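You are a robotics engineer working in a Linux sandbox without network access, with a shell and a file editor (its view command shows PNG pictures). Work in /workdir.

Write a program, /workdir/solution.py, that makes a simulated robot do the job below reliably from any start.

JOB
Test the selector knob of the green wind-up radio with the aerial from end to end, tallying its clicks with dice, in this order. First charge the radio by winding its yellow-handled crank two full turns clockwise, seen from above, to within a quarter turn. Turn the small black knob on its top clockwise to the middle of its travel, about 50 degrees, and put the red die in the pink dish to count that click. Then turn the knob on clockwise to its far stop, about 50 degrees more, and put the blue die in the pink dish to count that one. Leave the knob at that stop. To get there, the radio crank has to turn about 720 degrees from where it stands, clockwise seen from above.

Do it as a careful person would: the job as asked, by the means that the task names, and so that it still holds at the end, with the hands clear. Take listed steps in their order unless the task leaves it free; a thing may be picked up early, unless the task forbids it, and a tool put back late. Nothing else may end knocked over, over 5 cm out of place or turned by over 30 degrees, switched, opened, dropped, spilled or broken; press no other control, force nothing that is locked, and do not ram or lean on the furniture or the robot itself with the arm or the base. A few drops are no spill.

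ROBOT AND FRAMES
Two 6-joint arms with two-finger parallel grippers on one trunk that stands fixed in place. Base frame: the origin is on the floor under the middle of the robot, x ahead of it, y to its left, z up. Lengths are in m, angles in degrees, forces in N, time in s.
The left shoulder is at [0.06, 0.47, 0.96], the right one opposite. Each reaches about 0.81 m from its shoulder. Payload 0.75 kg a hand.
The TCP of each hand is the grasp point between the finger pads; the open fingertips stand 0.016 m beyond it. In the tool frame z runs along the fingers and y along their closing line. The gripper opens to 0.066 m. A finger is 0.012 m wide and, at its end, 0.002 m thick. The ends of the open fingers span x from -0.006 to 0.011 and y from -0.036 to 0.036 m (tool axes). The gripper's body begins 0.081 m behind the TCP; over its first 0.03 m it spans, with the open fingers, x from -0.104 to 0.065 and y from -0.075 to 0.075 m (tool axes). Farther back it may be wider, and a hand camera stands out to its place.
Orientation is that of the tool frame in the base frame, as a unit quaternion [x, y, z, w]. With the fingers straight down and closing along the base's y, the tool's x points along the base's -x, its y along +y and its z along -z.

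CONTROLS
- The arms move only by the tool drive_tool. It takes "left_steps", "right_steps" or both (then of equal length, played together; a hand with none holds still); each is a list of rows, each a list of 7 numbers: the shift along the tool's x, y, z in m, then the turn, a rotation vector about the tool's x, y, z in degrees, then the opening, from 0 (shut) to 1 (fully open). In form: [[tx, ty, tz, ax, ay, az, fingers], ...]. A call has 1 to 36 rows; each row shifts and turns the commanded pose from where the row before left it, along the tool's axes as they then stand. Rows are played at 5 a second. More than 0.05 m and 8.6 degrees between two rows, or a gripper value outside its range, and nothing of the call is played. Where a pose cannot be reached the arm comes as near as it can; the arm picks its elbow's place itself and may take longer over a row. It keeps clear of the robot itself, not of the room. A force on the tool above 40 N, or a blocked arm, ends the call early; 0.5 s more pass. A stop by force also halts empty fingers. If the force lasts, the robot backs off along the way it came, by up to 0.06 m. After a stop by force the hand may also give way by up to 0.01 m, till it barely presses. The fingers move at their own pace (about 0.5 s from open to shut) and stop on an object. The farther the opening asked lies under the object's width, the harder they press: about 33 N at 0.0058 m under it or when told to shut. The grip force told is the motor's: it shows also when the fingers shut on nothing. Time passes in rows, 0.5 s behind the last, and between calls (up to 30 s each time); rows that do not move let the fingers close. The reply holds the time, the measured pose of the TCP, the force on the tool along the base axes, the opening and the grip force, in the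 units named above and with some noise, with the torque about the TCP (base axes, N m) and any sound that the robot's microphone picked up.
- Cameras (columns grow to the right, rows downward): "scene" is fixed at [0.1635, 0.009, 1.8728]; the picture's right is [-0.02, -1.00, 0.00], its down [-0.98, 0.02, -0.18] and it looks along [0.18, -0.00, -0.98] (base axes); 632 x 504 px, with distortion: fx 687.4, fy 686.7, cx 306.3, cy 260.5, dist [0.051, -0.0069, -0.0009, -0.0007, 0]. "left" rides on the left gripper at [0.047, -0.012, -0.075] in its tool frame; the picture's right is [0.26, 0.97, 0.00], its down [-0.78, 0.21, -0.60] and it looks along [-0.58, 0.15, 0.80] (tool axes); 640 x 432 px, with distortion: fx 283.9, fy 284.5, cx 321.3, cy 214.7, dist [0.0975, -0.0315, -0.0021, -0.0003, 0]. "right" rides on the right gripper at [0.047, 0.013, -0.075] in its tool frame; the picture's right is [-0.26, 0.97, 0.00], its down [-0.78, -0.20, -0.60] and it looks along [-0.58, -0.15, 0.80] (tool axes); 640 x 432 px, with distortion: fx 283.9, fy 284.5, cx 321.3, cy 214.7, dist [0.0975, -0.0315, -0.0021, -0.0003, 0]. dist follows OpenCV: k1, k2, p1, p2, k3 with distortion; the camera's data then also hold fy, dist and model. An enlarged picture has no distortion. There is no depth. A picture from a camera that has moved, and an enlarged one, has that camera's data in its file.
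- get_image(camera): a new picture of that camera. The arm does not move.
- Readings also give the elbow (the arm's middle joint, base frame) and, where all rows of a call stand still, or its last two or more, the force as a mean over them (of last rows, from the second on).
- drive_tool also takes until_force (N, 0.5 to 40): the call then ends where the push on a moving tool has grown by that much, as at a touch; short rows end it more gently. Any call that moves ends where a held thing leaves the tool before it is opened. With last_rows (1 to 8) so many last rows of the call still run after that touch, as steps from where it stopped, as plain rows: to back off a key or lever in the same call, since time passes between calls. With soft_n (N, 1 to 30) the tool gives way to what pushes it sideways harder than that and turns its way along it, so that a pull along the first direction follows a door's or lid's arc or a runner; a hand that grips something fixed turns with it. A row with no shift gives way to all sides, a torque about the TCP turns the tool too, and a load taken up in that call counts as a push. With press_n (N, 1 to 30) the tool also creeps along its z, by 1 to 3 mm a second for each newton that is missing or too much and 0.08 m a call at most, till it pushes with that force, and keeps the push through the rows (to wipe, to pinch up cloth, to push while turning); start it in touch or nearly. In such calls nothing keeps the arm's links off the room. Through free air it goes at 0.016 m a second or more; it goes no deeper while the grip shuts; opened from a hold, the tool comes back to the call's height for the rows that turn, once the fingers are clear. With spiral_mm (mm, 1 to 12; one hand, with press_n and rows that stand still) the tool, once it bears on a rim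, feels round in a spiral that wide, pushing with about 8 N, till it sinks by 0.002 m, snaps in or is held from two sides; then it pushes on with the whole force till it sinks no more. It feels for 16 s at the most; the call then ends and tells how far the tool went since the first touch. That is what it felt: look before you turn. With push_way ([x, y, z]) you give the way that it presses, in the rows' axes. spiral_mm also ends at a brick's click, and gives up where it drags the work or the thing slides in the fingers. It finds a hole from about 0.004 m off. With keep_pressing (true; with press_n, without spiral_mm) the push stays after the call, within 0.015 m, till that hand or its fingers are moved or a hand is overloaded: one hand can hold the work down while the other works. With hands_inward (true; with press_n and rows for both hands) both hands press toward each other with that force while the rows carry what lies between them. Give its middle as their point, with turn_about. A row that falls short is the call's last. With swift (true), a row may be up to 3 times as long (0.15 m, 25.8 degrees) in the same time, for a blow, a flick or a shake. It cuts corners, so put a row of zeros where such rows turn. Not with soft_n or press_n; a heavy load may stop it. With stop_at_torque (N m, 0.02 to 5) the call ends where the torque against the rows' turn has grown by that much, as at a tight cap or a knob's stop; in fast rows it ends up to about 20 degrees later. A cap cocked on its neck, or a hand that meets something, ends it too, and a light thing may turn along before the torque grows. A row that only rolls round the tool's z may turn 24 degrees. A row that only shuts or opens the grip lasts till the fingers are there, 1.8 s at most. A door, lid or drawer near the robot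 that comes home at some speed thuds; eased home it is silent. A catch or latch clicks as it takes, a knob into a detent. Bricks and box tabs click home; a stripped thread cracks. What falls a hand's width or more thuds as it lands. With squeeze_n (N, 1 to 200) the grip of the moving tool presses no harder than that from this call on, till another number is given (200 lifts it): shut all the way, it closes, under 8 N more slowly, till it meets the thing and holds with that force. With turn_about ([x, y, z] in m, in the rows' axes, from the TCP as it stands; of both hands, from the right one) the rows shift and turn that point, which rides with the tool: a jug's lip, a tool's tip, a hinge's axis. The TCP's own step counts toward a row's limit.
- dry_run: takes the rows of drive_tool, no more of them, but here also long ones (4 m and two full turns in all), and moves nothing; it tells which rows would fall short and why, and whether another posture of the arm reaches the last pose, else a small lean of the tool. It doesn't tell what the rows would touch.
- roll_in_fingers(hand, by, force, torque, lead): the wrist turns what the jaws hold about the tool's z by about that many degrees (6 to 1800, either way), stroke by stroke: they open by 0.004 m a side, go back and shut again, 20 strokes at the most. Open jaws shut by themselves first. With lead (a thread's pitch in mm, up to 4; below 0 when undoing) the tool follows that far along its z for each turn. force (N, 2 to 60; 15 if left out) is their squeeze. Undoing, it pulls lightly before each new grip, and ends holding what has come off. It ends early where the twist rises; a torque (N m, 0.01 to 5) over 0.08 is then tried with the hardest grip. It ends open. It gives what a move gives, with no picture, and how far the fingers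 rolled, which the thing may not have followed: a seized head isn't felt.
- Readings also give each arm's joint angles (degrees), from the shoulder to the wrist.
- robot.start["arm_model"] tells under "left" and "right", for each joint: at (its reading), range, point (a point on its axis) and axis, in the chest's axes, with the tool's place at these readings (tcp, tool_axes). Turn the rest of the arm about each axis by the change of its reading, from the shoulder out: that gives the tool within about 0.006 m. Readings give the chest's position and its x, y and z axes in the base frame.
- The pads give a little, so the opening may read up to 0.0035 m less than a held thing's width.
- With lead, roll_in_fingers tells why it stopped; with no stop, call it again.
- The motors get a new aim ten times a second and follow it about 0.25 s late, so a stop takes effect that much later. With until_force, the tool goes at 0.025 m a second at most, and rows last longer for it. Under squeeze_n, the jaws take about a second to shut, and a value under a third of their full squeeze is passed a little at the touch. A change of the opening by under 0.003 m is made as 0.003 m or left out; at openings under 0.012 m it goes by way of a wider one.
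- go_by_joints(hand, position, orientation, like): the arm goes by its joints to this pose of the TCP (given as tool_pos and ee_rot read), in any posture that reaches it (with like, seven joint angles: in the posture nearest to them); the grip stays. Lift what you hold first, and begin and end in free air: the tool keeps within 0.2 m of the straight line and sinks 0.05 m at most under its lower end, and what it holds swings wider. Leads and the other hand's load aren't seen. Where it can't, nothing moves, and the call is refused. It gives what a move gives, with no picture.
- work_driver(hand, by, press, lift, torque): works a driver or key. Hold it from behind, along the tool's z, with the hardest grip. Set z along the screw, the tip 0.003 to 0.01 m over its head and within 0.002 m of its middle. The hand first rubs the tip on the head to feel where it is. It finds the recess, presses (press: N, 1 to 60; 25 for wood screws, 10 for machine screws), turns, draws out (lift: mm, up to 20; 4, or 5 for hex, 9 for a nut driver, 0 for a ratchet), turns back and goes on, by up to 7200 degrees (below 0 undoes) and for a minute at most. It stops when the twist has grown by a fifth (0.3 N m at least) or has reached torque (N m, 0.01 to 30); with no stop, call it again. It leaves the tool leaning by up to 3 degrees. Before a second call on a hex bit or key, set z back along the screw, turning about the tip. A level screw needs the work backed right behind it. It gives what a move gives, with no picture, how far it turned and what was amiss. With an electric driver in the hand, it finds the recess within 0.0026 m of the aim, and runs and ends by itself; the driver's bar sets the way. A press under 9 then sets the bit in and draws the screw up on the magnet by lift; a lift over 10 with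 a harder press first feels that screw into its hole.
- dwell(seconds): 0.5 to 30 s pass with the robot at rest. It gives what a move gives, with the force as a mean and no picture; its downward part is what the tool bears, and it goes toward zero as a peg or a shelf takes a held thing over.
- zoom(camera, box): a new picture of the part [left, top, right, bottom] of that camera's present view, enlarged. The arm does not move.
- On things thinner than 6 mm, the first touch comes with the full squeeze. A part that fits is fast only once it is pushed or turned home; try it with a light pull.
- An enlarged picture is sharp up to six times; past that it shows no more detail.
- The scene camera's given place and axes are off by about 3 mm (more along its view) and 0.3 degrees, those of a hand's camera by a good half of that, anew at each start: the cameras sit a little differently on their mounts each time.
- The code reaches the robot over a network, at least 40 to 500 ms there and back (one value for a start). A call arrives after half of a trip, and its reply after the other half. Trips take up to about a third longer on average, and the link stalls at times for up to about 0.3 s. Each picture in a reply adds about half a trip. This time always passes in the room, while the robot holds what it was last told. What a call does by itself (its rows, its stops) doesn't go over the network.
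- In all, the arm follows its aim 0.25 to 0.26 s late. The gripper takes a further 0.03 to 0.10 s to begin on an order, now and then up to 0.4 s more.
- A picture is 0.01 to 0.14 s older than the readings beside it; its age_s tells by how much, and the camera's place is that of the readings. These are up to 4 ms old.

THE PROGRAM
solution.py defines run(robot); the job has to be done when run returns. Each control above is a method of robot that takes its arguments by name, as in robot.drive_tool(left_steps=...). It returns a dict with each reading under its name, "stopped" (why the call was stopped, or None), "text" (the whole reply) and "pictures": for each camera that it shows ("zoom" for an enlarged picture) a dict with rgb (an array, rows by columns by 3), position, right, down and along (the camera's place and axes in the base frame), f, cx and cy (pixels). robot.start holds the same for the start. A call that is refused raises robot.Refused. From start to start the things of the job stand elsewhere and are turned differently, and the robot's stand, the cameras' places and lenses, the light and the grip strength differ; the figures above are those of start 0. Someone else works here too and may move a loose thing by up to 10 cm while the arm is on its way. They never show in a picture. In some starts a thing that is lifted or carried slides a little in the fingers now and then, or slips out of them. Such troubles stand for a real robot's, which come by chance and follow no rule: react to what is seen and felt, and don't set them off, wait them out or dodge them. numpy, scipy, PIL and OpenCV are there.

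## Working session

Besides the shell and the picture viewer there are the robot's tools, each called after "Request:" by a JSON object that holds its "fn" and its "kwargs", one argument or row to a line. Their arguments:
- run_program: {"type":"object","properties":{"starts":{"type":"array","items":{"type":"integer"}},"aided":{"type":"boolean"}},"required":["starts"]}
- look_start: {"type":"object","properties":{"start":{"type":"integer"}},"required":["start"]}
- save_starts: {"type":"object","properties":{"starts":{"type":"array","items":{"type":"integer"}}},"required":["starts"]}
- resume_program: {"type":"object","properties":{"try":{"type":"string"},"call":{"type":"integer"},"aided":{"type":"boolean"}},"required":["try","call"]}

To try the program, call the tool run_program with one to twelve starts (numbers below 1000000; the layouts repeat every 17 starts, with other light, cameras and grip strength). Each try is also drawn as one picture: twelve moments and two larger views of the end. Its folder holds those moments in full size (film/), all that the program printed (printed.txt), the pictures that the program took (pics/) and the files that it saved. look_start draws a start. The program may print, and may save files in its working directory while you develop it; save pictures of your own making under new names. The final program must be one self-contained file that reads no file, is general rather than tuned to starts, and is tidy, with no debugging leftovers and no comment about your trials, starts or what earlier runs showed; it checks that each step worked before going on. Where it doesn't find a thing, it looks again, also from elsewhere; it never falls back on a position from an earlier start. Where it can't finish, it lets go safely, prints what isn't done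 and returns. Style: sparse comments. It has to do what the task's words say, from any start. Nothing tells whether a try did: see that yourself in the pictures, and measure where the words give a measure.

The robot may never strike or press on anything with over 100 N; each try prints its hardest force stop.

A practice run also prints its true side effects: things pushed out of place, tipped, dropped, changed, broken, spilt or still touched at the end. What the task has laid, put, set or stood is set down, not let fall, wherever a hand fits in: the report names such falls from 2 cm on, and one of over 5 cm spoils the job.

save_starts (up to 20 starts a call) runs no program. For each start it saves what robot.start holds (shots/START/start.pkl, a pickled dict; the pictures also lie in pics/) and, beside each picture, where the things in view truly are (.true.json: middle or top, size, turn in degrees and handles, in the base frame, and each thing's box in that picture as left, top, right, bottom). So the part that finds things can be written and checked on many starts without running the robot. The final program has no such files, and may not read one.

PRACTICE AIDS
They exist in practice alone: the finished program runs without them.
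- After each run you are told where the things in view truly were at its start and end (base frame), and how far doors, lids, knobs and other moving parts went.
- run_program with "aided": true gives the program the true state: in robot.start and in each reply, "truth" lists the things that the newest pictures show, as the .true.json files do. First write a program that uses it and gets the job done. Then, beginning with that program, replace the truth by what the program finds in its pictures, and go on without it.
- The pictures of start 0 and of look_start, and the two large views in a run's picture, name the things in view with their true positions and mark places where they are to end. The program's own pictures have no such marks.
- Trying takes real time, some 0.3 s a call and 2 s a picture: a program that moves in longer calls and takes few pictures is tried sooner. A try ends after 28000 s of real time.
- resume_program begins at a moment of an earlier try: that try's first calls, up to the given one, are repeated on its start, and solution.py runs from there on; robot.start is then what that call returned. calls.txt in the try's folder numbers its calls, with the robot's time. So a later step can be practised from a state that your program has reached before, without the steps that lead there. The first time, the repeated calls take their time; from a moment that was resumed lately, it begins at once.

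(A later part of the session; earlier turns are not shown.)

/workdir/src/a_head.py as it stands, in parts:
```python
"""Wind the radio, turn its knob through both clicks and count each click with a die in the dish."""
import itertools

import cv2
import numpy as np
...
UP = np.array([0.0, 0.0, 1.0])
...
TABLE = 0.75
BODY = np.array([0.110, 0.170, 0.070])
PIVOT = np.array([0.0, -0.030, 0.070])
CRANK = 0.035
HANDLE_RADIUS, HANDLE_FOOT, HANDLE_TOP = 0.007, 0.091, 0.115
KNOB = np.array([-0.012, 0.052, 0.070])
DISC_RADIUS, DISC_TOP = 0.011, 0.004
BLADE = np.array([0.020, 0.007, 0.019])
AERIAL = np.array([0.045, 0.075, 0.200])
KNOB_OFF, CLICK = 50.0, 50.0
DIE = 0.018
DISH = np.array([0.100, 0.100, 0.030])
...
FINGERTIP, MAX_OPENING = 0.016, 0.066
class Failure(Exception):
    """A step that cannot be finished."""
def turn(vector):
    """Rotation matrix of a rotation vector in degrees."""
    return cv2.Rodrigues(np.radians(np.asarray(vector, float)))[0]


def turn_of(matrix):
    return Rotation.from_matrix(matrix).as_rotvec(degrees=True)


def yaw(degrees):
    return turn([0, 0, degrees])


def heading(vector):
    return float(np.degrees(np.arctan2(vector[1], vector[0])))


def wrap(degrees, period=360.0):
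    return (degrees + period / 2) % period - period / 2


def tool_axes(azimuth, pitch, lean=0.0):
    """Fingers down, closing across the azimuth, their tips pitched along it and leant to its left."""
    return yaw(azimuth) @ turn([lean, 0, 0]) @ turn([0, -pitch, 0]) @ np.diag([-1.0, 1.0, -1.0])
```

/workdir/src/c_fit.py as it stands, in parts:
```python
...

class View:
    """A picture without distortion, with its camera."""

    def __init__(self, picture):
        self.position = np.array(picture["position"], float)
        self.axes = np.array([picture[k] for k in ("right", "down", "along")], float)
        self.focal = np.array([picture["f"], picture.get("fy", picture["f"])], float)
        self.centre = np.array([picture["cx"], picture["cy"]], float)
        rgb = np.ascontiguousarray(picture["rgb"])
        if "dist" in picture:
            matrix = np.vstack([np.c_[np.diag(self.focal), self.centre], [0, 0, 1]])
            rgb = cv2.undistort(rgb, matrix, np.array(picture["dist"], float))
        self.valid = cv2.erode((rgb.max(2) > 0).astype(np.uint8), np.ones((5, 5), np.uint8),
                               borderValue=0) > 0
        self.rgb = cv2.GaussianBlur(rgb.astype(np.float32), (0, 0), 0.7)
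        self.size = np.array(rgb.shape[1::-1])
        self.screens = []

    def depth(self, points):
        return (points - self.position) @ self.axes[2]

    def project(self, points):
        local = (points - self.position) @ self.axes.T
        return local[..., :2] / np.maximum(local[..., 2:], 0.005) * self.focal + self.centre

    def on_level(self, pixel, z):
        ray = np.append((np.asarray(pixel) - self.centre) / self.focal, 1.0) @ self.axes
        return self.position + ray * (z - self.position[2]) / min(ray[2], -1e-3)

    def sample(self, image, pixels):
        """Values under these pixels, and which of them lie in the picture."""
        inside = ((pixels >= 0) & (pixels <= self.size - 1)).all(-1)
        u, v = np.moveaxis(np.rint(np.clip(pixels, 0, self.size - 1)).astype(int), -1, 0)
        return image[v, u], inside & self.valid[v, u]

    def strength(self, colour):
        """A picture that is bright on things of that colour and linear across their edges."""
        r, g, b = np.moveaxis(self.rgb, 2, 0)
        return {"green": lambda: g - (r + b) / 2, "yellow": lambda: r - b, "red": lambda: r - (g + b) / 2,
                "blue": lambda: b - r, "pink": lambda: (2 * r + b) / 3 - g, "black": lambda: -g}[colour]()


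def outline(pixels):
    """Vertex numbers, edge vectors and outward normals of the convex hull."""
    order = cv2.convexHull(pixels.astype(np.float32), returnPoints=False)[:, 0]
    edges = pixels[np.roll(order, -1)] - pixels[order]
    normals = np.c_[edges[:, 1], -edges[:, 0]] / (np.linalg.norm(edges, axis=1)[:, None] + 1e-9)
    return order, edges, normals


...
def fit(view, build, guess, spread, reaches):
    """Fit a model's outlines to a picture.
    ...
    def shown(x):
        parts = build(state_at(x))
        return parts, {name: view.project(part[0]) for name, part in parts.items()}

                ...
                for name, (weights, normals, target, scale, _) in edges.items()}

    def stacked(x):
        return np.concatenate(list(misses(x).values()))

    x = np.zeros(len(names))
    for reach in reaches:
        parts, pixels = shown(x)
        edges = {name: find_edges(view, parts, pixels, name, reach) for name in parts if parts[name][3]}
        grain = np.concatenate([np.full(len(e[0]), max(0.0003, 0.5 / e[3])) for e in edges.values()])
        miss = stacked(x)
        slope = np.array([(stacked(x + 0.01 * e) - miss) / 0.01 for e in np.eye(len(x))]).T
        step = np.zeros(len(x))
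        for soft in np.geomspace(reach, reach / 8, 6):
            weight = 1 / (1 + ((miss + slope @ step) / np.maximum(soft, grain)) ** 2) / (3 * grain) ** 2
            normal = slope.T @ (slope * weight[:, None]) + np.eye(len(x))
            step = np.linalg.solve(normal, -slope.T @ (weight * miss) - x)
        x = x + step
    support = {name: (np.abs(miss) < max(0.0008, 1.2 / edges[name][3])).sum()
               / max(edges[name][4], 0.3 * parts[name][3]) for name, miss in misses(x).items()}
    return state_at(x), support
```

View /workdir/dev/s.png

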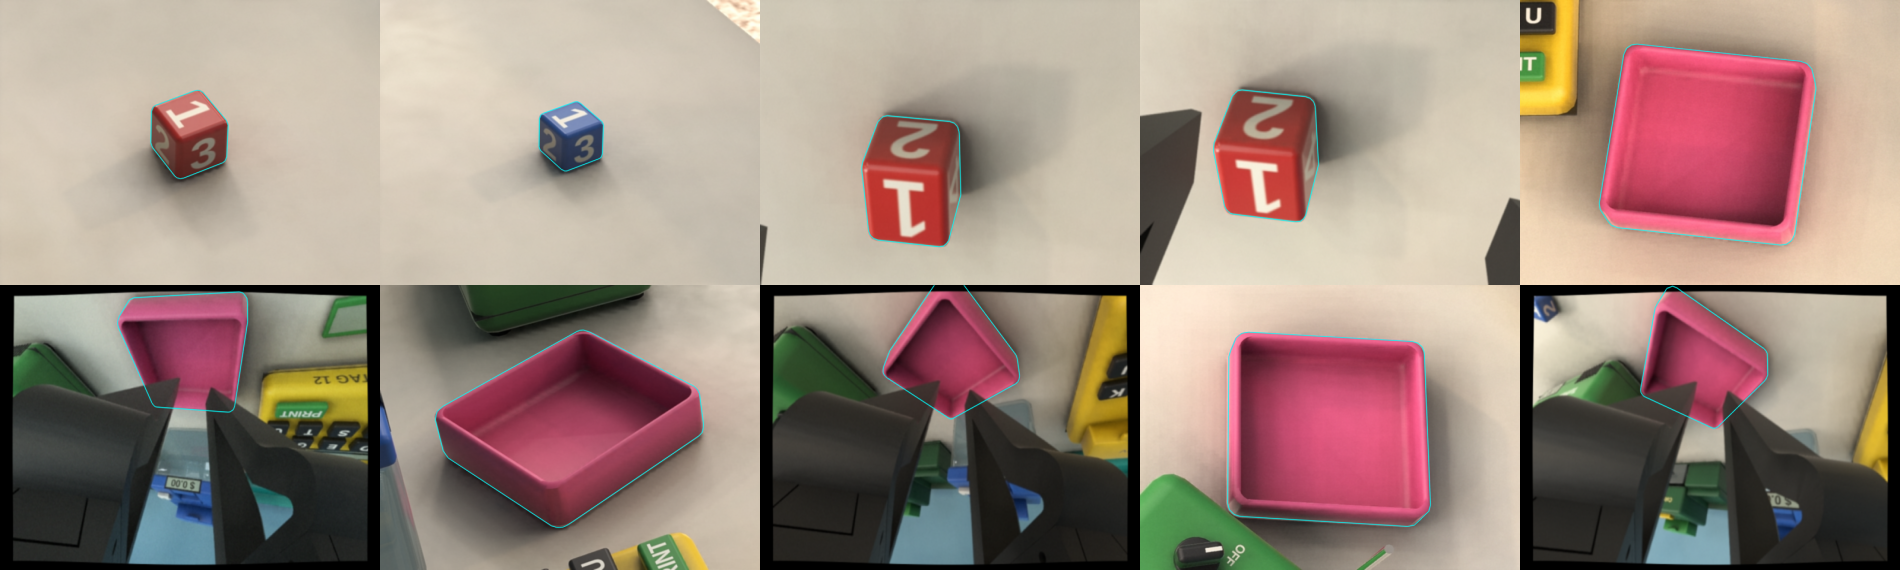

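```bash
cd /workdir; python3 - <<'E'
s=open('src/a_head.py').read()
s=s.replace("0.007, 0.091, 0.115","0.008, 0.088, 0.114").replace("0.011, 0.004\n","0.011, 0.0045\n").replace("[0.020, 0.007, 0.019]","[0.022, 0.008, 0.020]")
s=s.replace("import itertools\n","import itertools\nfrom collections import namedtuple\n")
open('src/a_head.py','w').write(s)
E
cat > src/b_shapes.py <<'E'

# ---------------------------------------------------------------- shapes

Part = namedtuple("Part", "points colour hidden_by samples")


def rounded_box(size, radius):
    steps = np.radians([0, 30, 60, 90])
    octant = np.unique(np.round([[np.cos(a) * np.cos(b), np.sin(a) * np.cos(b), np.sin(b)]
                                 for a in steps for b in steps], 9), axis=0)
    half = np.asarray(size) / 2
    corner = half - radius + radius * octant
    return np.vstack([corner * signs for signs in itertools.product((-1, 1), repeat=3)]) + UP * half[2]


def prism(width, radius, foot, top):
    """An upright square with rounded corners; a cylinder if the radius is half the width."""
    a = np.radians(np.arange(6, 360, 12))
    ring = np.c_[np.cos(a), np.sin(a)]
    ring = radius * ring + np.sign(ring) * (width / 2 - radius)
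    return np.vstack([np.c_[ring, np.full(a.size, z)] for z in (foot, top)])


def lattice(*axes):
    return np.array(list(itertools.product(*axes)), float)


BODY_SHAPE = rounded_box(BODY - 0.003 * UP, 0.012) + 0.003 * UP
HANDLE_SHAPE = prism(2 * HANDLE_RADIUS, HANDLE_RADIUS, HANDLE_FOOT, HANDLE_TOP)
DISC_SHAPE = prism(2 * DISC_RADIUS, DISC_RADIUS, 0.0, DISC_TOP)
BLADE_SHAPE = rounded_box(BLADE, 0.0025)
POINTER_SHAPE = lattice((0.0025, 0.011), (-0.001, 0.001), (BLADE[2], BLADE[2] + 0.0003))
DIE_SHAPE = rounded_box([DIE] * 3, 0.002)
DISH_SHAPE = prism(DISH[0], 0.008, 0.0, DISH[2])


def foot_of(thing):
    return np.array([thing["x"], thing["y"], thing["z"]])


def on(thing, points):
    """Points of a thing's own frame in the base frame."""
    return np.asarray(points) @ yaw(thing["yaw"]).T + foot_of(thing)


def thing_at(foot, **angles):
    return dict(zip("xyz", map(float, foot)), **angles)


def crank_end(angle):
    """The handle's axis, at table level in the radio's frame."""
    return (PIVOT + yaw(angle)[:, 0] * CRANK) * [1, 1, 0]


def radio_parts(radio):
    knob = yaw(radio["knob"]).T
    return {"body": Part(on(radio, BODY_SHAPE), "green", ["handle", "blade"], 100),
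            "handle": Part(on(radio, HANDLE_SHAPE + crank_end(radio["crank"])), "yellow", [], 40),
            "disc": Part(on(radio, DISC_SHAPE + KNOB), "black", ["blade", "handle"], 30),
            "blade": Part(on(radio, BLADE_SHAPE @ knob + KNOB), "black", ["disc", "pointer", "handle"], 40),
            "pointer": Part(on(radio, POINTER_SHAPE @ knob + KNOB), "white", ["handle"], 14)}


def die_parts(die):
    return {"die": Part(on(die, DIE_SHAPE), die["colour"], [], 60)}


def dish_parts(dish):
    return {"dish": Part(on(dish, DISH_SHAPE), "pink", [], 100)}


def finger_section(z, opening, side):
    """Corners of a finger's cross-section, in the tool frame."""
    back = FINGERTIP - z
    across = np.array([0.094 * back, 0.002 + 0.45 * back])
    return lattice((-0.0025 - 0.355 * back, 0.0074 + 0.195 * back), side * (opening / 2 + across), (z,))

E
python3 - <<'E'
s=open('/workdir/src/c_fit.py').read()
s=s.replace('''        self.screens = []
''','''        self.screens = []
        self.layers = {}
''')
a=s.index('    def strength'); b=s.index('def outline')
s=s[:a]+'''    def strength(self, colour):
        """A picture that is bright on things of that colour and linear across their edges."""
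        if colour not in self.layers:
            self.layers[colour] = self.rgb @ np.array(MIXES[colour], np.float32)
        return self.layers[colour]

    def mask(self, colour):
        hue, saturation, value = cv2.split(cv2.cvtColor(self.rgb / 255, cv2.COLOR_RGB2HSV))
        middle, width, least = HUES[colour]
        return (np.abs(wrap(hue - middle)) < width) & (saturation > least) & (value > 0.1) & self.valid


'''+s[b:]
s=s.replace('''class View:''','''HUES = {"green": (125, 32, 0.3), "yellow": (50, 14, 0.5), "red": (3, 14, 0.42), "blue": (220, 20, 0.38),
        "pink": (333, 15, 0.35)}
MIXES = {"green": (-0.5, 1, -0.5), "yellow": (1, 0, -1), "red": (1, -0.3, -0.7), "blue": (-1, 0, 1),
         "pink": (0.67, -1, 0.33), "black": (0, -1, 0), "white": (0.5, 0, 0.5)}


class View:''')
s=s.replace("view.project(part[0])","view.project(part.points)").replace("if parts[name][3]}","if parts[name].samples}").replace("0.3 * parts[name][3]","0.3 * parts[name].samples")
open('/workdir/src/c_fit.py','w').write(s)
E
cat > src/d_find.py <<'E'

# ---------------------------------------------------------------- finding things

def silhouette(view, points):
    pixels = view.project(points)
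    return pixels[outline(pixels)[0]].astype(np.float32)


def blobs(view, colour, shape, height):
    """Patches of a colour, each with the foot of a thing that would show there and its size relative to it."""
    scale = view.focal[0] / max(view.position[2] - TABLE, 0.1)
    gap = int(0.004 * scale) | 1
    mask = cv2.morphologyEx(view.mask(colour).astype(np.uint8), cv2.MORPH_CLOSE, np.ones((gap, gap), np.uint8))
    for contour in cv2.findContours(mask, cv2.RETR_LIST, cv2.CHAIN_APPROX_SIMPLE)[0]:
        moments = cv2.moments(cv2.convexHull(contour))
        if moments["m00"] < 12:
            continue
        middle = np.array([moments["m10"], moments["m01"]]) / moments["m00"]
        foot = view.on_level(middle, TABLE + height) - height * UP
        if 0.15 < foot[0] < 0.8 and abs(foot[1]) < 0.6:
            yield foot, moments["m00"] / cv2.contourArea(silhouette(view, shape + foot))


def share(view, mask, points):
    """For each row of points, the share of those in the picture that lie on the mask."""
    values, seen = view.sample(mask, view.project(points))
    return (values & seen).sum(-1) / np.maximum(seen.sum(-1), 0.5 * seen.shape[-1])


def radio_guesses(view):
    """Poses of the radio round each yellow patch that could be its handle, the likeliest first."""
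    green = view.mask("green")
    top = lattice(np.linspace(-0.045, 0.045, 5), np.linspace(-0.075, 0.075, 7), (BODY[2] - 0.003,))
    dark = view.rgb[..., 1]
    guesses = []
    for foot, size in blobs(view, "yellow", HANDLE_SHAPE, (HANDLE_FOOT + HANDLE_TOP) / 2):
        if not 0.25 < size < 2.0:
            continue
        radios = [thing_at(foot - yaw(a) @ crank_end(c), yaw=a, crank=c, knob=KNOB_OFF)
                  for a in range(-180, 180, 6) for c in range(-180, 180, 15)]
        tops = np.array([on(radio, top) for radio in radios])
        knobs = np.array([on(radio, KNOB + 0.008 * UP) for radio in radios])
        level = np.median(view.sample(dark, view.project(tops))[0], axis=1)
        knob = 1 - view.sample(dark, view.project(knobs))[0] / np.maximum(level, 1)
        scores = share(view, green, tops) + 0.6 * np.clip(knob, 0, 0.6)
        guesses.append((scores.max(), radios[scores.argmax()]))
    return [radio for score, radio in sorted(guesses, key=lambda g: -g[0]) if score > 0.8][:3]


def crank_angle(view, radio):
    angles = np.arange(-180, 180, 4)
    core = prism(HANDLE_RADIUS, HANDLE_RADIUS / 2, HANDLE_FOOT + 0.004, HANDLE_TOP - 0.002)
    scores = share(view, view.mask("yellow"), np.array([on(radio, core + crank_end(a)) for a in angles]))
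    return heading(sum(s ** 3 * yaw(a)[:, 0] for a, s in zip(angles, scores))) if scores.max() > 0.4 else None


def knob_angle(view, radio):
    """The way of the white pointer on the black blade."""
    angles = np.arange(KNOB_OFF - 2 * CLICK - 20, KNOB_OFF + 21, 2)
    line = lattice(np.linspace(0.004, 0.009, 6), (0,), (BLADE[2],))
    beside = lattice(np.linspace(-0.008, 0.008, 7), (-0.0026, 0.0026), (BLADE[2] - 0.0005,))

    def brightness(points):
        pixels = view.project(np.array([on(radio, points @ yaw(a).T + KNOB) for a in angles]))
        return view.sample(view.rgb[..., 1], pixels)[0].mean(1)

    return float(angles[(brightness(line) - 1.5 * brightness(beside)).argmax()])


def best_fit(view, build, guess, name, angles, spread, reaches):
    """Fit from several starting angles and keep the best supported result."""
    results = [fit(view, build, {**guess, name: a}, spread, reaches) for a in angles]
    return max(results, key=lambda result: sum(result[1].values()))


def find_radio(eye):
    spread = dict(x=0.01, y=0.01, z=eye.level_spread, yaw=5, crank=8)
    for guess in radio_guesses(eye.view()):
        view = eye.closeup(on(guess, 0.06 * UP), 0.14)
        radio, support = fit(view, radio_parts, guess, spread, (0.012, 0.008, 0.005, 0.003))
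        radio["knob"] = knob_angle(view, radio)
        radio, support = fit(view, radio_parts, radio, dict(spread, knob=8), (0.002, 0.0015))
        if support["body"] > 0.4 and support["handle"] > 0.5 and support["disc"] + support["blade"] > 0.7:
            return radio
    return None


def find_dish(eye):
    spread = dict(x=0.01, y=0.01, z=eye.level_spread, yaw=20)
    patches = [p for p in blobs(eye.view(), "pink", DISH_SHAPE, DISH[2] / 2) if 0.4 < p[1] < 1.5]
    for foot, _ in sorted(patches, key=lambda p: abs(p[1] - 1))[:3]:
        view = eye.closeup(foot + DISH[2] / 2 * UP, 0.11)
        dish, support = best_fit(view, dish_parts, thing_at(foot), "yaw", (0, 30, 60), spread,
                                 (0.02, 0.012, 0.006, 0.003, 0.002))
        if support["dish"] > 0.55:
            return dish
    return None


def looks_like_die(view, die):
    """A patch of the colour that bears pale numerals and ends at the outline."""
    hull = silhouette(view, on(die, DIE_SHAPE))

    def region(factor):
        corners = np.rint(hull.mean(0) + (hull - hull.mean(0)) * factor).astype(np.int32)
        return cv2.fillConvexPoly(np.zeros(view.valid.shape, np.uint8), corners, 1) > 0

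    mask = view.mask(die["colour"])
    inner, ring = region(0.9), region(1.6) & ~region(1.2)
    return inner.any() and ring.any() and 0.35 < mask[inner].mean() < 0.97 and mask[ring].mean() < 0.15


def find_die(eye, colour):
    spread = dict(x=0.005, y=0.005, z=eye.level_spread, yaw=20)
    patches = [p for p in blobs(eye.view(), colour, DIE_SHAPE, DIE / 2) if 0.25 < p[1] < 1.7]
    found = []
    for foot, _ in sorted(patches, key=lambda p: abs(np.log(p[1] / 0.9)))[:6]:
        view = eye.closeup(foot + DIE / 2 * UP, 0.045)
        die, support = best_fit(view, die_parts, thing_at(foot, colour=colour), "yaw", (0, 30, 60), spread,
                                (0.005, 0.003, 0.002, 0.0015))
        if support["die"] > 0.65 and looks_like_die(view, die):
            found.append((support["die"], die))
            if support["die"] > 0.9:
                break
    return max(found, key=lambda f: f[0])[1] if found else None


class Eye:
    """A camera that gives views in the base frame."""

    level_spread = 0.002

    def __init__(self, robot, camera):
        self.robot, self.camera, self.picture = robot, camera, None

    def framed(self, picture):
        return View(picture)

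    def view(self):
        self.picture = self.robot.get_image(camera=self.camera)["pictures"][self.camera]
        return self.framed(self.picture)

    def closeup(self, point, radius):
        """An enlarged view round a point; the camera has not moved since the last view."""
        whole = self.framed(self.picture)
        half = np.clip(whole.focal[0] * radius / max(whole.depth(point), 0.03) / whole.size[0], 1 / 12, 0.49)
        half = half * whole.size
        middle = np.clip(whole.project(point), half, whole.size - half)
        box = [int(v) for v in (*(middle - half), *(middle + half))]
        return self.framed(self.robot.zoom(camera=self.camera, box=box)["pictures"]["zoom"])

E
cat > dev/load.py <<'E'
import pickle,sys,json,glob,time
exec(''.join(open(f).read() for f in sorted(glob.glob('src/*.py'))))
np.set_printoptions(precision=4, suppress=True, linewidth=160)
def draw(view,parts,w=470):
    im=view.rgb.clip(0,255).astype(np.uint8)[:,:,::-1].copy()
    for n,p in parts.items():
        px=view.project(p[0]); o=outline(px)[0]
        cv2.polylines(im,[np.int32(px[o].clip(-9999,9999)*16)],True,(255,255,0),1,cv2.LINE_AA,4)
    return cv2.resize(im,(w,int(w*.75)),interpolation=cv2.INTER_AREA)
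def sheet(ims,cols=4):
    ims=list(ims)
    while len(ims)%cols: ims.append(ims[0]*0)
    cv2.imwrite('dev/s.png',np.vstack([np.hstack(ims[i:i+cols]) for i in range(0,len(ims),cols)]))
class Fake:
    def __init__(s,p): s.p=p; s.n=0
    def get_image(s,camera): return {'pictures':{camera:s.p}}
    def zoom(s,camera,box):
        s.n+=1; v=View(s.p); k=v.size[0]/(box[2]-box[0]); K=np.vstack([np.c_[np.diag(v.focal),v.centre],[0,0,1]])
        N=np.array([[v.focal[0]*k,0,(v.centre[0]-box[0])*k],[0,v.focal[0]*k,(v.centre[1]-box[1])*k],[0,0,1]])
        m=cv2.initUndistortRectifyMap(K,s.p['dist'],None,N,tuple(v.size),cv2.CV_32FC1)
        q={a:s.p[a] for a in('position','right','down','along')}; q.update(f=N[0,0],cx=N[0,2],cy=N[1,2],rgb=cv2.remap(s.p['rgb'],*m,cv2.INTER_CUBIC))
        return {'pictures':{'zoom':q}}
E
cat > dev/tfind.py <<'E'
exec(open('dev/load.py').read())
for st in sorted(int(d.split('/')[1]) for d in glob.glob('shots/*')):
    d=pickle.load(open(f'shots/{st}/start.pkl','rb')); T=json.load(open(f'shots/{st}/pics/000_scene.true.json'))['things']
    F=Fake(d['pictures']['scene']); eye=Eye(F,'scene'); t0=time.time()
    g=lambda n:[t for t in T if t['name']==n]
    out=f'{st:4d}'
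    r=find_radio(eye)
    out+=' radio '+('NONE' if r is None else f"{np.round((on(r,PIVOT)-g('radio crank')[0]['pivot'])*1000)} {r['yaw']:.1f} {r['crank']:.0f} {r['knob']:.0f}")
    for nm,th,t in [('dish',find_dish(eye),g('sweet dish')[0]),('red',find_die(eye,'red'),g('number die')[0]),('blue',find_die(eye,'blue'),g('number die')[-1])]:
        out+=f' {nm} '+('NONE' if th is None else f"{np.round((foot_of(th)-[*t['centre'][:2],.75])*1000)} {wrap(th['yaw']-t['yaw'],90):.0f}")
    print(out,F.n,round(time.time()-t0,1))
E
python3 dev/tfind.py
```

```text
   0 radio NONE dish NONE red [ 1.  2. -0.] -17 blue NONE 7 0.9
   1 radio NONE dish [-2.  8. -2.] -0 red NONE blue NONE 3 0.9
   2 radio NONE dish NONE red NONE blue NONE 5 0.4
   3 radio NONE dish NONE red NONE blue NONE 7 1.1
   4 radio NONE dish [-10.  -2.  -0.] -0 red NONE blue NONE 4 0.9
   5 radio [-7. -2.  1.] -0.3 -90 53 dish [-6. -1.  1.] -0 red NONE blue NONE 4 0.6
   6 radio NONE dish NONE red NONE blue NONE 3 0.3
   7 radio NONE dish NONE red [-3.  3. -0.] -4 blue [-2.  2. -0.] 4 8 0.7
   8 radio NONE dish NONE red NONE blue NONE 6 0.6
   9 radio NONE dish NONE red [-6. -3. -0.] -2 blue NONE 10 0.7
  10 radio [-2.  3. -5.] -0.4 -90 52 dish NONE red NONE blue NONE 9 1.2
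  11 radio [ 3. -3. -4.] -0.7 -88 50 dish NONE red [ 4. -3. -0.] -1 blue NONE 6 0.8
  12 radio [ 1. -1. -1.] -0.1 -89 50 dish [0. 1. 1.] -0 red NONE blue NONE 5 0.5
  13 radio [-3. -2. -2.] 0.1 -90 53 dish NONE red NONE blue NONE 4 1.0
  14 radio NONE dish [ 7. -3. -0.] -0 red NONE blue NONE 6 0.6
  15 radio NONE dish [5. 4. 0.] -0 red NONE blue NONE 5 1.0
  16 radio [ 3.  0. -5.] -0.3 -89 50 dish NONE red NONE blue NONE 5 0.5
```

```bash
cd /workdir; cat > src/e_arm.py <<'E'

# ---------------------------------------------------------------- arms

# Degrees by which each joint's command has to lead it, moving down and up its range.
LEAD = np.array([[-0.2, -2.0, -0.8, -0.2, -0.25, -0.2], [0.2, -0.15, 0.15, 0.2, 0.25, 0.2]])
CRUISE = TABLE + 0.27
TUCK_RADIUS, TUCK_HEIGHT, PARK_AZIMUTH = 0.35, TABLE + 0.32, 42.0


def line(start, end, step=0.025):
    """Poses from after start up to end, a row apart."""
    shift, swing = end[0] - start[0], turn_of(end[1] @ start[1].T)
    count = int(max(np.linalg.norm(shift) / step, np.linalg.norm(swing) / 6)) + 1
    return [(start[0] + shift * t, turn(swing * t) @ start[1]) for t in np.arange(1, count + 1) / count]


def backed(pose, distance):
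    return pose[0] - distance * pose[1][:, 2], pose[1]


def at_cruise(pose):
    return backed(pose, max(CRUISE - pose[0][2], 0) / max(-pose[1][2, 2], 0.5))


class Arm(Eye):
    """An arm and its camera. Poses are the readings, corrected by what that camera has measured."""

    level_spread = 0.015

    def __init__(self, robot, side):
        super().__init__(robot, side)
        model, chest = robot.start["arm_model"][side], np.array(robot.start["chest position"])
        self.side = side
        self.live = [i for i, (low, high) in enumerate(model["range"]) if high > low]
        self.zero, self.joint_axes = np.array(model["at"])[self.live], np.array(model["axis"])[self.live]
        self.joint_points = np.array(model["point"])[self.live] + chest
        self.home = chest + model["tcp"], Rotation.from_matrix(np.array(model["tool_axes"]).T).as_matrix()
        self.shoulder, elbow, wrist = self.joint_points[[1, 2, 4]]
        self.span = np.linalg.norm(elbow - self.shoulder) + np.linalg.norm(wrist - elbow)
        self.hand_length = np.linalg.norm(self.home[0] - wrist)
        self.shift, self.twist, self.mounts = np.zeros(3), np.eye(3), []
        self.opening = 1.0
        self.read(robot.start)
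        self.lose_aim()

    def forward(self, joints):
        """The tool's pose at these joint angles, and its Jacobian per radian."""
        axes, origin, spins, points = np.eye(3), np.zeros(3), [], []
        for axis, point, angle in zip(self.joint_axes, self.joint_points, joints - self.zero):
            spins.append(axes @ axis)
            points.append(axes @ point + origin)
            step = turn(axis * angle)
            origin, axes = origin + axes @ (point - step @ point), axes @ step
        position = axes @ self.home[0] + origin
        return position, axes @ self.home[1], np.hstack([np.cross(spins, position - points), spins]).T

    def solve(self, position, axes, joints):
        for _ in range(30):
            now, now_axes, jacobian = self.forward(joints)
            miss = np.append(position - now, cv2.Rodrigues(axes @ now_axes.T)[0])
            if np.abs(miss).max() < 3e-5:
                return joints
            step = np.linalg.solve(jacobian.T @ jacobian + 1e-5 * np.eye(6), jacobian.T @ miss)
            joints = joints + np.degrees(step) / max(1, np.abs(step).max() / 0.2)
        raise Failure(f"a pose is out of the {self.side} arm's reach")

    def read(self, reply):
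        self.reading = (np.array(reply[f"{self.side}_tool_pos"]),
                        Rotation.from_quat(reply[f"{self.side}_ee_rot"]).as_matrix())
        self.joints = self.solve(*self.reading, np.array(reply[f"{self.side}_joint angles"])[self.live])
        self.width = reply[f"{self.side}_gripper_width"]

    def lose_aim(self):
        """The commanded pose is only roughly known until the arm is parked again."""
        self.lead, self.aim, self.aim_known = LEAD.copy(), self.joints + LEAD.mean(0), False

    @property
    def pose(self):
        return self.reading[0] + self.shift, self.twist @ self.reading[1]

    # Moving

    def play(self, rows, **options):
        for first in range(0, len(rows), 36):
            steps = [[*map(float, row), self.opening] for row in rows[first:first + 36]]
            reply = self.robot.drive_tool(**{f"{self.side}_steps": steps}, **options)
            self.read(reply)
            if reply["stopped"]:
                self.lose_aim()
                raise Failure(f"the {self.side} arm was stopped: {reply['stopped']}")

    def follow(self, poses, learn=True):
        """Pass through these poses, with each joint's command leading it by its friction."""
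        joints = anchor = self.joints
        way, lead, aims = np.zeros(6), self.aim - self.joints, [self.aim]
        for position, axes in poses:
            joints = self.solve(position - self.shift, self.twist.T @ axes, joints)
            moved = np.abs(joints - anchor) > 0.07
            way, anchor = np.where(moved, np.sign(joints - anchor), way), np.where(moved, joints, anchor)
            lead = np.select([way < 0, way > 0], self.lead, lead)
            if len(aims) == 1:
                aims.append(0.3 * self.aim + 0.7 * (self.joints + lead))
            aims.append(joints + lead)
        rows, last = [], self.forward(self.aim)[:2]
        for aim in aims[1:]:
            for pose in line(last, self.forward(aim)[:2], 0.045):
                rows.append(np.append(last[1].T @ (pose[0] - last[0]), turn_of(last[1].T @ pose[1])))
                last = pose
        self.aim = aims[-1]
        self.play(rows + [np.zeros(6)])
        if learn:
            measured = np.clip(self.aim - self.joints, self.lead - 0.8, self.lead + 0.8)
            self.lead = np.clip(np.where([way < 0, way > 0], measured, self.lead), LEAD - 1.3, LEAD + 1.3)

    def settle(self, pose, tolerance=0.0012, tries=4):
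        for _ in range(tries):
            if self.off(pose) < tolerance:
                break
            self.follow(line(self.pose, pose, 0.008))

    def off(self, pose):
        return max(np.linalg.norm(pose[0] - self.pose[0]), 0.0006 * np.linalg.norm(turn_of(pose[1] @ self.pose[1].T)))

    def move(self, *poses, step=0.025):
        ends = [self.pose, *poses]
        self.follow([pose for start, end in zip(ends, poses) for pose in line(start, end, step)])

    def tucked(self, azimuth):
        position = (self.shoulder + TUCK_RADIUS * yaw(azimuth)[:, 0]) * [1, 1, 0] + TUCK_HEIGHT * UP
        return position, tool_axes(azimuth, 0)

    def swing(self, azimuth):
        """Poses that back out along the fingers, draw the arm in and turn it to that azimuth."""
        high = at_cruise(self.pose)
        now = heading(high[0] - self.shoulder)
        return [high] + [self.tucked(a) for a in np.linspace(now, azimuth, int(abs(azimuth - now) / 15) + 2)]

    def travel(self, pose):
        high = at_cruise(pose)
        self.move(*self.swing(heading(high[0] - self.shoulder)), high)
        self.move(pose)
        self.settle(pose, 0.004, 2)

    def park(self):
        azimuth = PARK_AZIMUTH if self.side == "left" else -PARK_AZIMUTH
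        position, axes = self.tucked(azimuth)
        if np.linalg.norm(position - self.pose[0]) > 0.06:
            self.move(*self.swing(azimuth))
        if not self.aim_known:
            like = np.zeros(7)
            like[self.live] = self.solve(position, axes, self.joints)
            self.read(self.robot.go_by_joints(hand=self.side, position=position.tolist(), like=like.tolist(),
                                              orientation=Rotation.from_matrix(axes).as_quat().tolist()))
            self.aim, self.aim_known = like[self.live], True
        self.lead = LEAD.copy()

    def open(self, width):
        self.opening = min(width / MAX_OPENING, 1.0)
        self.play([np.zeros(6)] * 2)

    def grip(self, force):
        self.opening = 0.0
        self.play([np.zeros(6)] * 4, squeeze_n=force)

    # Seeing

    def in_base(self, points):
        return points @ self.pose[1].T + self.pose[0]

    def framed(self, picture, screened=True):
        view = View(picture)
        mount = np.median(self.mounts, axis=0) if self.mounts else np.zeros(3)
        view.position = self.in_base((view.position - self.reading[0]) @ self.reading[1] + mount)
        view.axes = view.axes @ self.twist.T
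        if screened:
            view.screens = [view.project(self.in_base(np.vstack(
                [finger_section(z, self.width, side) for z in (FINGERTIP, -0.045)]))) for side in (-1, 1)]
        return view

    def view(self):
        super().view()
        if self.width > 0.024 and self.opening > 0:
            self.check_mount()
        return self.framed(self.picture)

    def check_mount(self):
        """The fingertips in the picture tell how the camera sits on the hand."""
        mount = np.median(self.mounts, axis=0) if self.mounts else np.zeros(3)

        def fingers(state):
            parts = {}
            for side in (-1, 1):
                tip, root = (self.in_base(finger_section(z, self.width, side) + mount - foot_of(state))
                             for z in (FINGERTIP, -0.014))
                parts[side] = Part(np.vstack([tip, root]), "black", [("root", side)], 70)
                parts["root", side] = Part(root, "black", [], 0)
            return parts

        state, support = fit(self.framed(self.picture, screened=False), fingers, thing_at(mount),
                             dict(x=0.002, y=0.002, z=0.002), (0.005, 0.003, 0.002, 0.001))
        if min(support.values()) > 0.7:
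            self.mounts.append(foot_of(state))

    def align(self, view, build, thing, reaches, tilt_spread, **free):
        """Fit the hand's pose error to a view of a known thing. Returns the thing, support and error."""
        pivot = self.pose[0]

        def error(state):
            return np.array([state[k] for k in ("dx", "dy", "dz")]), turn([state[k] for k in ("rx", "ry", "rz")])

        def seen(state):
            shift, twist = error(state)
            return {name: part._replace(points=(part.points - pivot - shift) @ twist + pivot)
                    for name, part in build(state).items()}

        spread = dict(dx=0.008, dy=0.008, dz=0.008, rx=tilt_spread, ry=tilt_spread, rz=tilt_spread)
        state, support = fit(view, seen, {**thing, **dict.fromkeys(spread, 0.0)}, {**spread, **free}, reaches)
        return {key: state[key] for key in thing}, support, error(state)

    def correct(self, error):
        self.shift, self.twist = self.shift + error[0], error[1] @ self.twist

    def forget_error(self):
        self.shift, self.twist = np.zeros(3), np.eye(3)

E
cat > src/f_plan.py <<'E'

# ---------------------------------------------------------------- planning

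# The gripper's rail, wrist, outrigger and camera as boxes in the tool frame.
HAND_BOXES = np.array([[[-0.032, -0.076, -0.112], [0.032, 0.076, -0.080]],
                       [[-0.035, -0.030, -0.230], [0.035, 0.030, -0.080]],
                       [[-0.112, -0.028, -0.150], [0.000, 0.028, -0.090]],
                       [[0.025, -0.030, -0.100], [0.066, 0.030, -0.068]]])
TRUNK_EDGE = lattice((0.125, 0.150, 0.175), np.arange(-0.5, 0.5, 0.015), (0.835,))
PAD = np.array([0.002, 0.0, FINGERTIP - 0.0035])


def square_ring(width, length, z, step=0.006):
    xs, ys = (np.linspace(-size / 2, size / 2, int(size / step) + 2) for size in (width, length))
    return np.vstack([lattice(xs, ys[[0, -1]], (z,)), lattice(xs[[0, -1]], ys, (z,))])


def radio_points(radio, handle=True, knob=True):
    points = [square_ring(*BODY[:2] - inset, z, 0.008) for inset, z in
              ((0, 0.03), (0, 0.045), (0, 0.06), (0.016, BODY[2]), (0.045, BODY[2]), (0.075, BODY[2]))]
    points.append(lattice(AERIAL[:1], AERIAL[1:2], np.arange(BODY[2], AERIAL[2] + 0.005, 0.005)))
    if handle:
        points.append(HANDLE_SHAPE[::3] + crank_end(radio["crank"]))
    if knob:
        points.append(BLADE_SHAPE[::4] @ yaw(radio["knob"]).T + KNOB)
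    return on(radio, np.vstack(points))


def dish_points(dish):
    return on(dish, np.vstack([square_ring(DISH[0] - inset, DISH[1] - inset, z)
                               for inset, z in ((0, DISH[2] / 2), (0, DISH[2]), (0.008, DISH[2]))]))


def die_points(die):
    return on(die, np.vstack([square_ring(DIE, DIE, z) for z in (DIE / 2, DIE)]))


def clearance(pose, opening, obstacles):
    """About how far the hand stays from these points."""
    local = (obstacles - pose[0]) @ pose[1]
    x, y, z = np.abs(local[:, 0]), np.abs(local[:, 1]) - opening / 2, local[:, 2]
    back = np.clip(FINGERTIP - z, 0, 0.055)
    finger = np.max([0.93 * (x - 0.007 - 0.4 * back), 0.9 * (y - 0.002 - 0.45 * back), -y,
                     z - FINGERTIP, -0.085 - z], axis=0)
    boxes = np.maximum(HAND_BOXES[:, :1] - local, local - HAND_BOXES[:, 1:]).max(2)
    return min(finger.min(), boxes.min())


def strain(arm, poses, opening, obstacles, wanted=0.015):
    """A cost for poses that stretch the arm, wind its wrist or come near things; infinite if they can't be."""
    reach = max(np.linalg.norm(backed(pose, arm.hand_length)[0] - arm.shoulder) for pose in poses)
    roll = max(abs(wrap(heading(pose[1][:, 1]) - 90 - heading(pose[0] - arm.shoulder))) for pose in poses)
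    if reach > arm.span - 0.012 or roll > 130:
        return np.inf
    gap = min(clearance(pose, opening, obstacles) for pose in poses)
    if gap < 0.001:
        return np.inf
    return (max(reach - arm.span + 0.06, 0) / 0.025) ** 2 + (roll / 90) ** 2 + 10 * max(1 - gap / wanted, 0) ** 2


def holding(point, axes):
    """The pose that has this point between the fingertips."""
    return point - axes @ PAD, axes


def way_in(pose, distances=(0, 0.015, 0.035, 0.06, 0.09, 0.13, 0.18)):
    return [backed(pose, distance) for distance in distances]


def cheapest(plans, what):
    cost, *plan = min(plans, key=lambda p: p[0], default=(np.inf,))
    if not np.isfinite(cost):
        raise Failure(f"there is no clear way to {what}")
    return plan

E
cat > src/g_job.py <<'E'

# ---------------------------------------------------------------- the job

class Job:
    def __init__(self, robot):
        self.robot = robot
        self.scene = Eye(robot, "scene")
        self.arms = [Arm(robot, side) for side in ("left", "right")]
        self.things = {}

    def park(self):
        for arm in self.arms:
            arm.park()

    def survey(self):
        self.park()
        self.things = dict(radio=find_radio(self.scene), dish=find_dish(self.scene),
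                           red=find_die(self.scene, "red"), blue=find_die(self.scene, "blue"))

    def obstacles(self, without=None, **radio_options):
        points = [TRUNK_EDGE]
        for name, thing in self.things.items():
            if thing and name != without:
                points.append(radio_points(thing, **radio_options) if name == "radio" else
                              dish_points(thing) if name == "dish" else die_points(thing))
        return np.vstack(points)

    def sight_radio(self, arm, focus=None, first=False):
        radio = self.things["radio"]
        reaches = (0.025, 0.018, 0.012, 0.007, 0.004, 0.002) if first else (0.008, 0.005, 0.003, 0.002)
        radio, support, error = arm.align(arm.view(), radio_parts, radio, reaches, 3 if first else 1.5, crank=3, knob=3)
        note("sight", support, error, radio)
        arm.correct(error)
        if focus is not None:
            view = arm.closeup(focus, 0.04)
            radio, support, error = arm.align(view, radio_parts, radio, (0.002, 0.0015), 0.5, knob=5)
            note("close", support, error, radio)
            arm.correct(error)
        return radio

    def wind(self):
        radio = self.things["radio"]
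        obstacles = self.obstacles(handle=False)

        def circle(axes, angle):
            return holding(on(radio, crank_end(angle) + 0.103 * UP), axes)

        plans = []
        for arm, pitch, swing in itertools.product(self.arms, (20, 25, 30, 35, 45), range(-90, 91, 15)):
            axes = tool_axes(heading(on(radio, PIVOT) - arm.shoulder) + swing, pitch)
            poses = [circle(axes, a) for a in range(0, 360, 45)] + way_in(circle(axes, radio["crank"]))
            plans.append((strain(arm, poses, 0.036, obstacles, 0.025) + (pitch / 40) ** 2, arm, axes))
        arm, axes = cheapest(plans, "the crank")
        start = circle(axes, radio["crank"])
        arm.open(0.04)
        arm.travel(backed(start, 0.08))
        self.sight_radio(arm, first=True)
        arm.move(backed(start, 0.025))
        arm.settle(backed(start, 0.025), 0.003, 2)
        self.sight_radio(arm)
        arm.settle(start)
        self.sight_radio(arm)
        arm.settle(start)
        arm.grip(GRIP)
        for quarter in range(16):
            angles = radio["crank"] - 45 * quarter - np.arange(1, 4) * 15
            arm.follow([circle(axes, a) for a in angles], learn=False)
            note("wind", angles[-1], (arm.pose[0] - circle(axes, angles[-1])[0]) * 1000, arm.width)
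            view = arm.view()
            r, support, error = arm.align(view, radio_parts, dict(radio, crank=angles[-1]), (0.008, 0.005, 0.003, 0.002), 1.5, crank=10)
            note("   ", support, error, r["crank"], ((on(r, crank_end(r["crank"]) + 0.103 * UP) - arm.pose[0] - error[0]) @ axes) * 1000)
        arm.open(0.04)
        arm.park()


def run(robot):
    job = Job(robot)
    job.survey()
    note(job.things)
    job.wind()
E
cat > dev/wrap.py <<'E'


GRIP = 12
def _fmt(v):
    if isinstance(v, dict): return '{' + ' '.join(f'{k}:{_fmt(x)}' for k, x in v.items()) + '}'
    if isinstance(v, tuple) and len(v) == 2 and getattr(v[1], 'shape', None) == (3, 3): return f'<{_fmt(v[0]*1000)} {_fmt(turn_of(v[1]))}>'
    if isinstance(v, (np.ndarray, list, tuple)): return '[' + ' '.join(f'{x:.1f}' if isinstance(x, float) else _fmt(x) for x in v) + ']'
    if isinstance(v, float): return f'{v:.3g}'
    return str(v)
_notes = []
def note(*a): _notes.append(f'#{len(_log)-1} ' + ' '.join(_fmt(x) for x in a))
_log = [None]
class _Rec:
    def __init__(s, robot): s.r = robot; s.start = robot.start; s.Refused = robot.Refused; _log[0] = ('start', {}, robot.start)
    def __getattr__(s, n):
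        def f(**k):
            r = getattr(s.r, n)(**k); _log.append((n, k, r))
            for t in r.get('truth', []) if n == 'drive_tool' else []:
                if 'radio' in t['name'] and 'now' in t and abs(t['now'] - _last.get(t['name'], 0)) > .5: _last[t['name']] = t['now']; note('TRUE', t['name'][-5:], t['now'])
            if 'sound' in r['text'] or 'heard' in r['text']: note('SOUND', [l for l in r['text'].split('\n') if 'sound' in l or 'heard' in l])
            return r
        return f
_last = {}
_run = run
def run(robot):
    import pickle
    try: _run(_Rec(robot))
    finally:
        pickle.dump(_log, open('log.pkl', 'wb')); open('notes.txt', 'w').write('\n'.join(_notes) + '\n')
E
cat > dev/build.sh <<'E'
cd /workdir; cat src/*.py dev/wrap.py > solution.py; python3 -c "import solution"
E
sh dev/build.sh
```

```text
(no output)
```

Request:
{"fn": "run_program", "kwargs": {
  "starts": [13],
  "aided": true
}}

```text
start 13: the program ran to its end; ended at 85 s after 66 calls; force stops 0; side effects: sweet dish was pushed out of place; picture: runs/006_start13/film.png
truly, at the start (base frame, m): radio crank middle [0.5, -0.155, 0.843], turned to 0.0 degrees (shut 0.0, open 360.0); wind-up radio mode dial middle [0.488, -0.048, 0.829], turned to 0.0 degrees (shut 0.0, open 100.0); number die middle [0.325, 0.044, 0.759], turned -129.0 degrees; sweet dish middle [0.49, 0.068, 0.765], turned -142.0 degrees; number die middle [0.384, -0.046, 0.759], turned 138.0 degrees; wind-up radio middle [0.5, -0.1, 0.85], turned -90.0 degrees; badge blank middle [0.485, -0.32, 0.753], turned 22.0 degrees; tag printer print button middle [0.524, 0.252, 0.788], slid to -0.0 (shut 0.0, open 0.003); tag printer u button middle [0.552, 0.238, 0.788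], slid to -0.0 (shut 0.0, open 0.003); counting coin bank zero button middle [0.645, 0.083, 0.851], slid to -0.0 (shut 0.0, open 0.003); badge blank middle [0.485, -0.38, 0.753], turned -34.0 degrees; plastic drawer tag middle [0.47, 0.29, 0.753], turned -90.0 degrees; tag printer t button middle [0.552, 0.267, 0.788], slid to -0.0 (shut 0.0, open 0.003); tag printer k button middle [0.578, 0.238, 0.788], slid to -0.0 (shut 0.0, open 0.003); tag printer s button middle [0.552, 0.296, 0.788], slid to -0.0 (shut 0.0, open 0.003); tag printer g button middle [0.578, 0.267, 0.788], slid to -0.0 (shut 0.0, open 0.003)
truly, at the end (base frame, m): radio crank middle [0.502, -0.161, 0.843], turned to 0.9 degrees (shut 0.0, open 360.0); wind-up radio mode dial middle [0.506, -0.054, 0.829], turned to 0.0 degrees (shut 0.0, open 100.0); number die middle [0.325, 0.044, 0.759], turned -129.0 degrees; sweet dish middle [0.497, 0.119, 0.765], turned -142.0 degrees; number die middle [0.384, -0.046, 0.759], turned 138.0 degrees; coin dish middle [0.3, 0.8, 0.757], turned 0.0 degrees; battery tester middle [0.565, 0.56, 0.767], turned -90.0 degrees; block battery middle [0.485, 0.465, 0.758], turned -90.0 degrees; block battery middle [0.535, 0.465, 0.758], turned -90.0 degrees; thinner pad middle [0.635, 0.788, 0.758], turned -90.0 degrees
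truly, parts that move: radio crank turns from 0 (shut) to 360 (open) degrees: 0 at the start, 0 to 1.3 on the way, 0.9 at the end; wind-up radio mode dial turns from 0 (shut) to 100 (open) degrees: 0 at the start, 0 to 0 on the way, 0 at the end; tag printer print button slides from 0 (shut) to 3 (open) mm: -0 at the start, -0 to -0 on the way, -0 at the end; tag printer u button slides from 0 (shut) to 3 (open) mm: -0 at the start, -0 to -0 on the way, -0 at the end; counting coin bank zero button slides from 0 (shut) to 3 (open) mm: -0 at the start, -0 to -0 on the way, -0 at the end; tag printer t button slides from 0 (shut) to 3 (open) mm: -0 at the start, -0 to -0 on the way, -0 at the end; tag printer k button slides from 0 (shut) to 3 (open) mm: -0 at the start, -0 to -0 on the way, -0 at the end; tag printer s button slides from 0 (shut) to 3 (open) mm: -0 at the start, -0 to -0 on the way, -0 at the end
```

```bash
cd /workdir; cut -c1-260 runs/006_start13/notes.txt | head -32
```

```text
#13 {radio:{x:0.498 y:-0.102 z:0.749 yaw:0.07 crank:-90.1 knob:52.7} dish:{x:0.487 y:0.0663 z:0.748 yaw:38.2} red:{x:0.322 y:0.0415 z:0.75 colour:red yaw:50.3} blue:None}
#17 sight {body:0.77 handle:0.975 disc:0.944 blade:0.684 pointer:0.5} <[-5.7 -2.0 -5.7] [-3.7 -2.8 1.5]> {x:0.498 y:-0.102 z:0.749 yaw:0.07 crank:-91.3 knob:52}
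#21 sight {body:0.817 handle:0.85 disc:0.952 blade:0.55 pointer:0.429} <[-1.1 0.3 -1.2] [-0.0 -0.2 0.4]> {x:0.498 y:-0.102 z:0.749 yaw:0.07 crank:-91.8 knob:52.4}
#26 sight {body:0.893 handle:0.95 disc:1 blade:0.75 pointer:0.429} <[-0.2 0.3 -0.4] [-0.0 -0.2 0.1]> {x:0.498 y:-0.102 z:0.749 yaw:0.07 crank:-92.1 knob:52.6}
#31 TRUE crank 0.7
#32 wind -135 [4.5 -1.3 -0.1] 0.015
#33     {body:0.135 handle:1 disc:0.111 blade:0.583 pointer:0} <[3.2 -2.5 -0.9] [-0.1 -0.4 -1.0]> -119 [3.6 -0.4 10.9]
#34 wind -180 [3.2 -5.7 -1.2] 0.0152
#35     {body:0 handle:1 disc:0 blade:0.214 pointer:0.214} <[-0.4 -4.1 -0.8] [1.7 -0.9 -3.7]> -158 [4.3 -0.1 9.6]
#36 wind -225 [0.2 -4.1 -3.2] 0.0152
#37     {body:0 handle:1 disc:0 blade:0 pointer:0.143} <[0.8 10.1 -1.4] [0.6 -0.1 -0.2]> -227 [5.4 -0.4 6.4]
#38 wind -270 [-2.3 -1.3 -5.0] 0.015
#39     {body:0.3 handle:1 disc:0 blade:0 pointer:0} <[1.7 8.3 -0.6] [0.8 -0.1 1.5]> -267 [6.7 0.1 4.8]
#40 wind -315 [-5.6 4.2 -5.7] 0.0152
#41     {body:0 handle:1 disc:0.222 blade:0 pointer:0} <[5.0 5.3 -1.7] [0.3 0.1 0.1]> -311 [7.0 0.0 2.8]
#42 wind -360 [-3.0 7.6 -4.7] 0.015
#43     {body:0 handle:1 disc:0 blade:0 pointer:0} <[3.9 0.5 -1.9] [0.0 -0.0 0.0]> -361 [7.6 -0.2 3.5]
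#44 wind -405 [-1.7 4.9 -5.7] 0.0152
#45     {body:0.0732 handle:0.947 disc:0 blade:0 pointer:0} <[-2.9 -0.9 -3.0] [-0.4 1.2 0.9]> -417 [7.4 0.1 1.4]
#46 TRUE crank 1.3
#46 wind -450 [0.6 0.9 -5.9] 0.0152
#47     {body:0.939 handle:0.842 disc:0.556 blade:0.75 pointer:0.238} <[-2.9 4.9 -0.1] [-0.2 -0.4 6.0]> -454 [5.2 -0.8 5.0]
#48 wind -495 [1.7 -1.0 -5.5] 0.0152
#49     {body:0.0204 handle:0.947 disc:0.143 blade:0.562 pointer:0.5} <[-0.4 7.6 -1.8] [-1.7 0.3 1.9]> -494 [6.1 -0.0 3.3]
#50 wind -540 [-0.6 -4.7 -5.6] 0.0154
#51     {body:0 handle:1 disc:0 blade:0.389 pointer:0} <[2.3 5.2 -1.8] [-0.4 0.1 -0.6]> -529 [6.5 0.1 3.1]
#52 wind -585 [-2.7 -3.0 -5.8] 0.0152
#53     {body:0 handle:1 disc:0.111 blade:0 pointer:0.214} <[1.9 7.6 -0.7] [1.6 -0.2 1.0]> -581 [5.7 -0.1 4.3]
#54 wind -630 [-3.0 -2.7 -5.8] 0.0148
#55     {body:0.1 handle:0.9 disc:0 blade:0 pointer:0} <[2.1 11.8 -1.5] [0.3 -0.1 0.1]> -627 [8.1 -0.4 2.5]
#56 TRUE crank 0.5
#56 wind -675 [-3.9 2.7 -6.5] 0.0148
```

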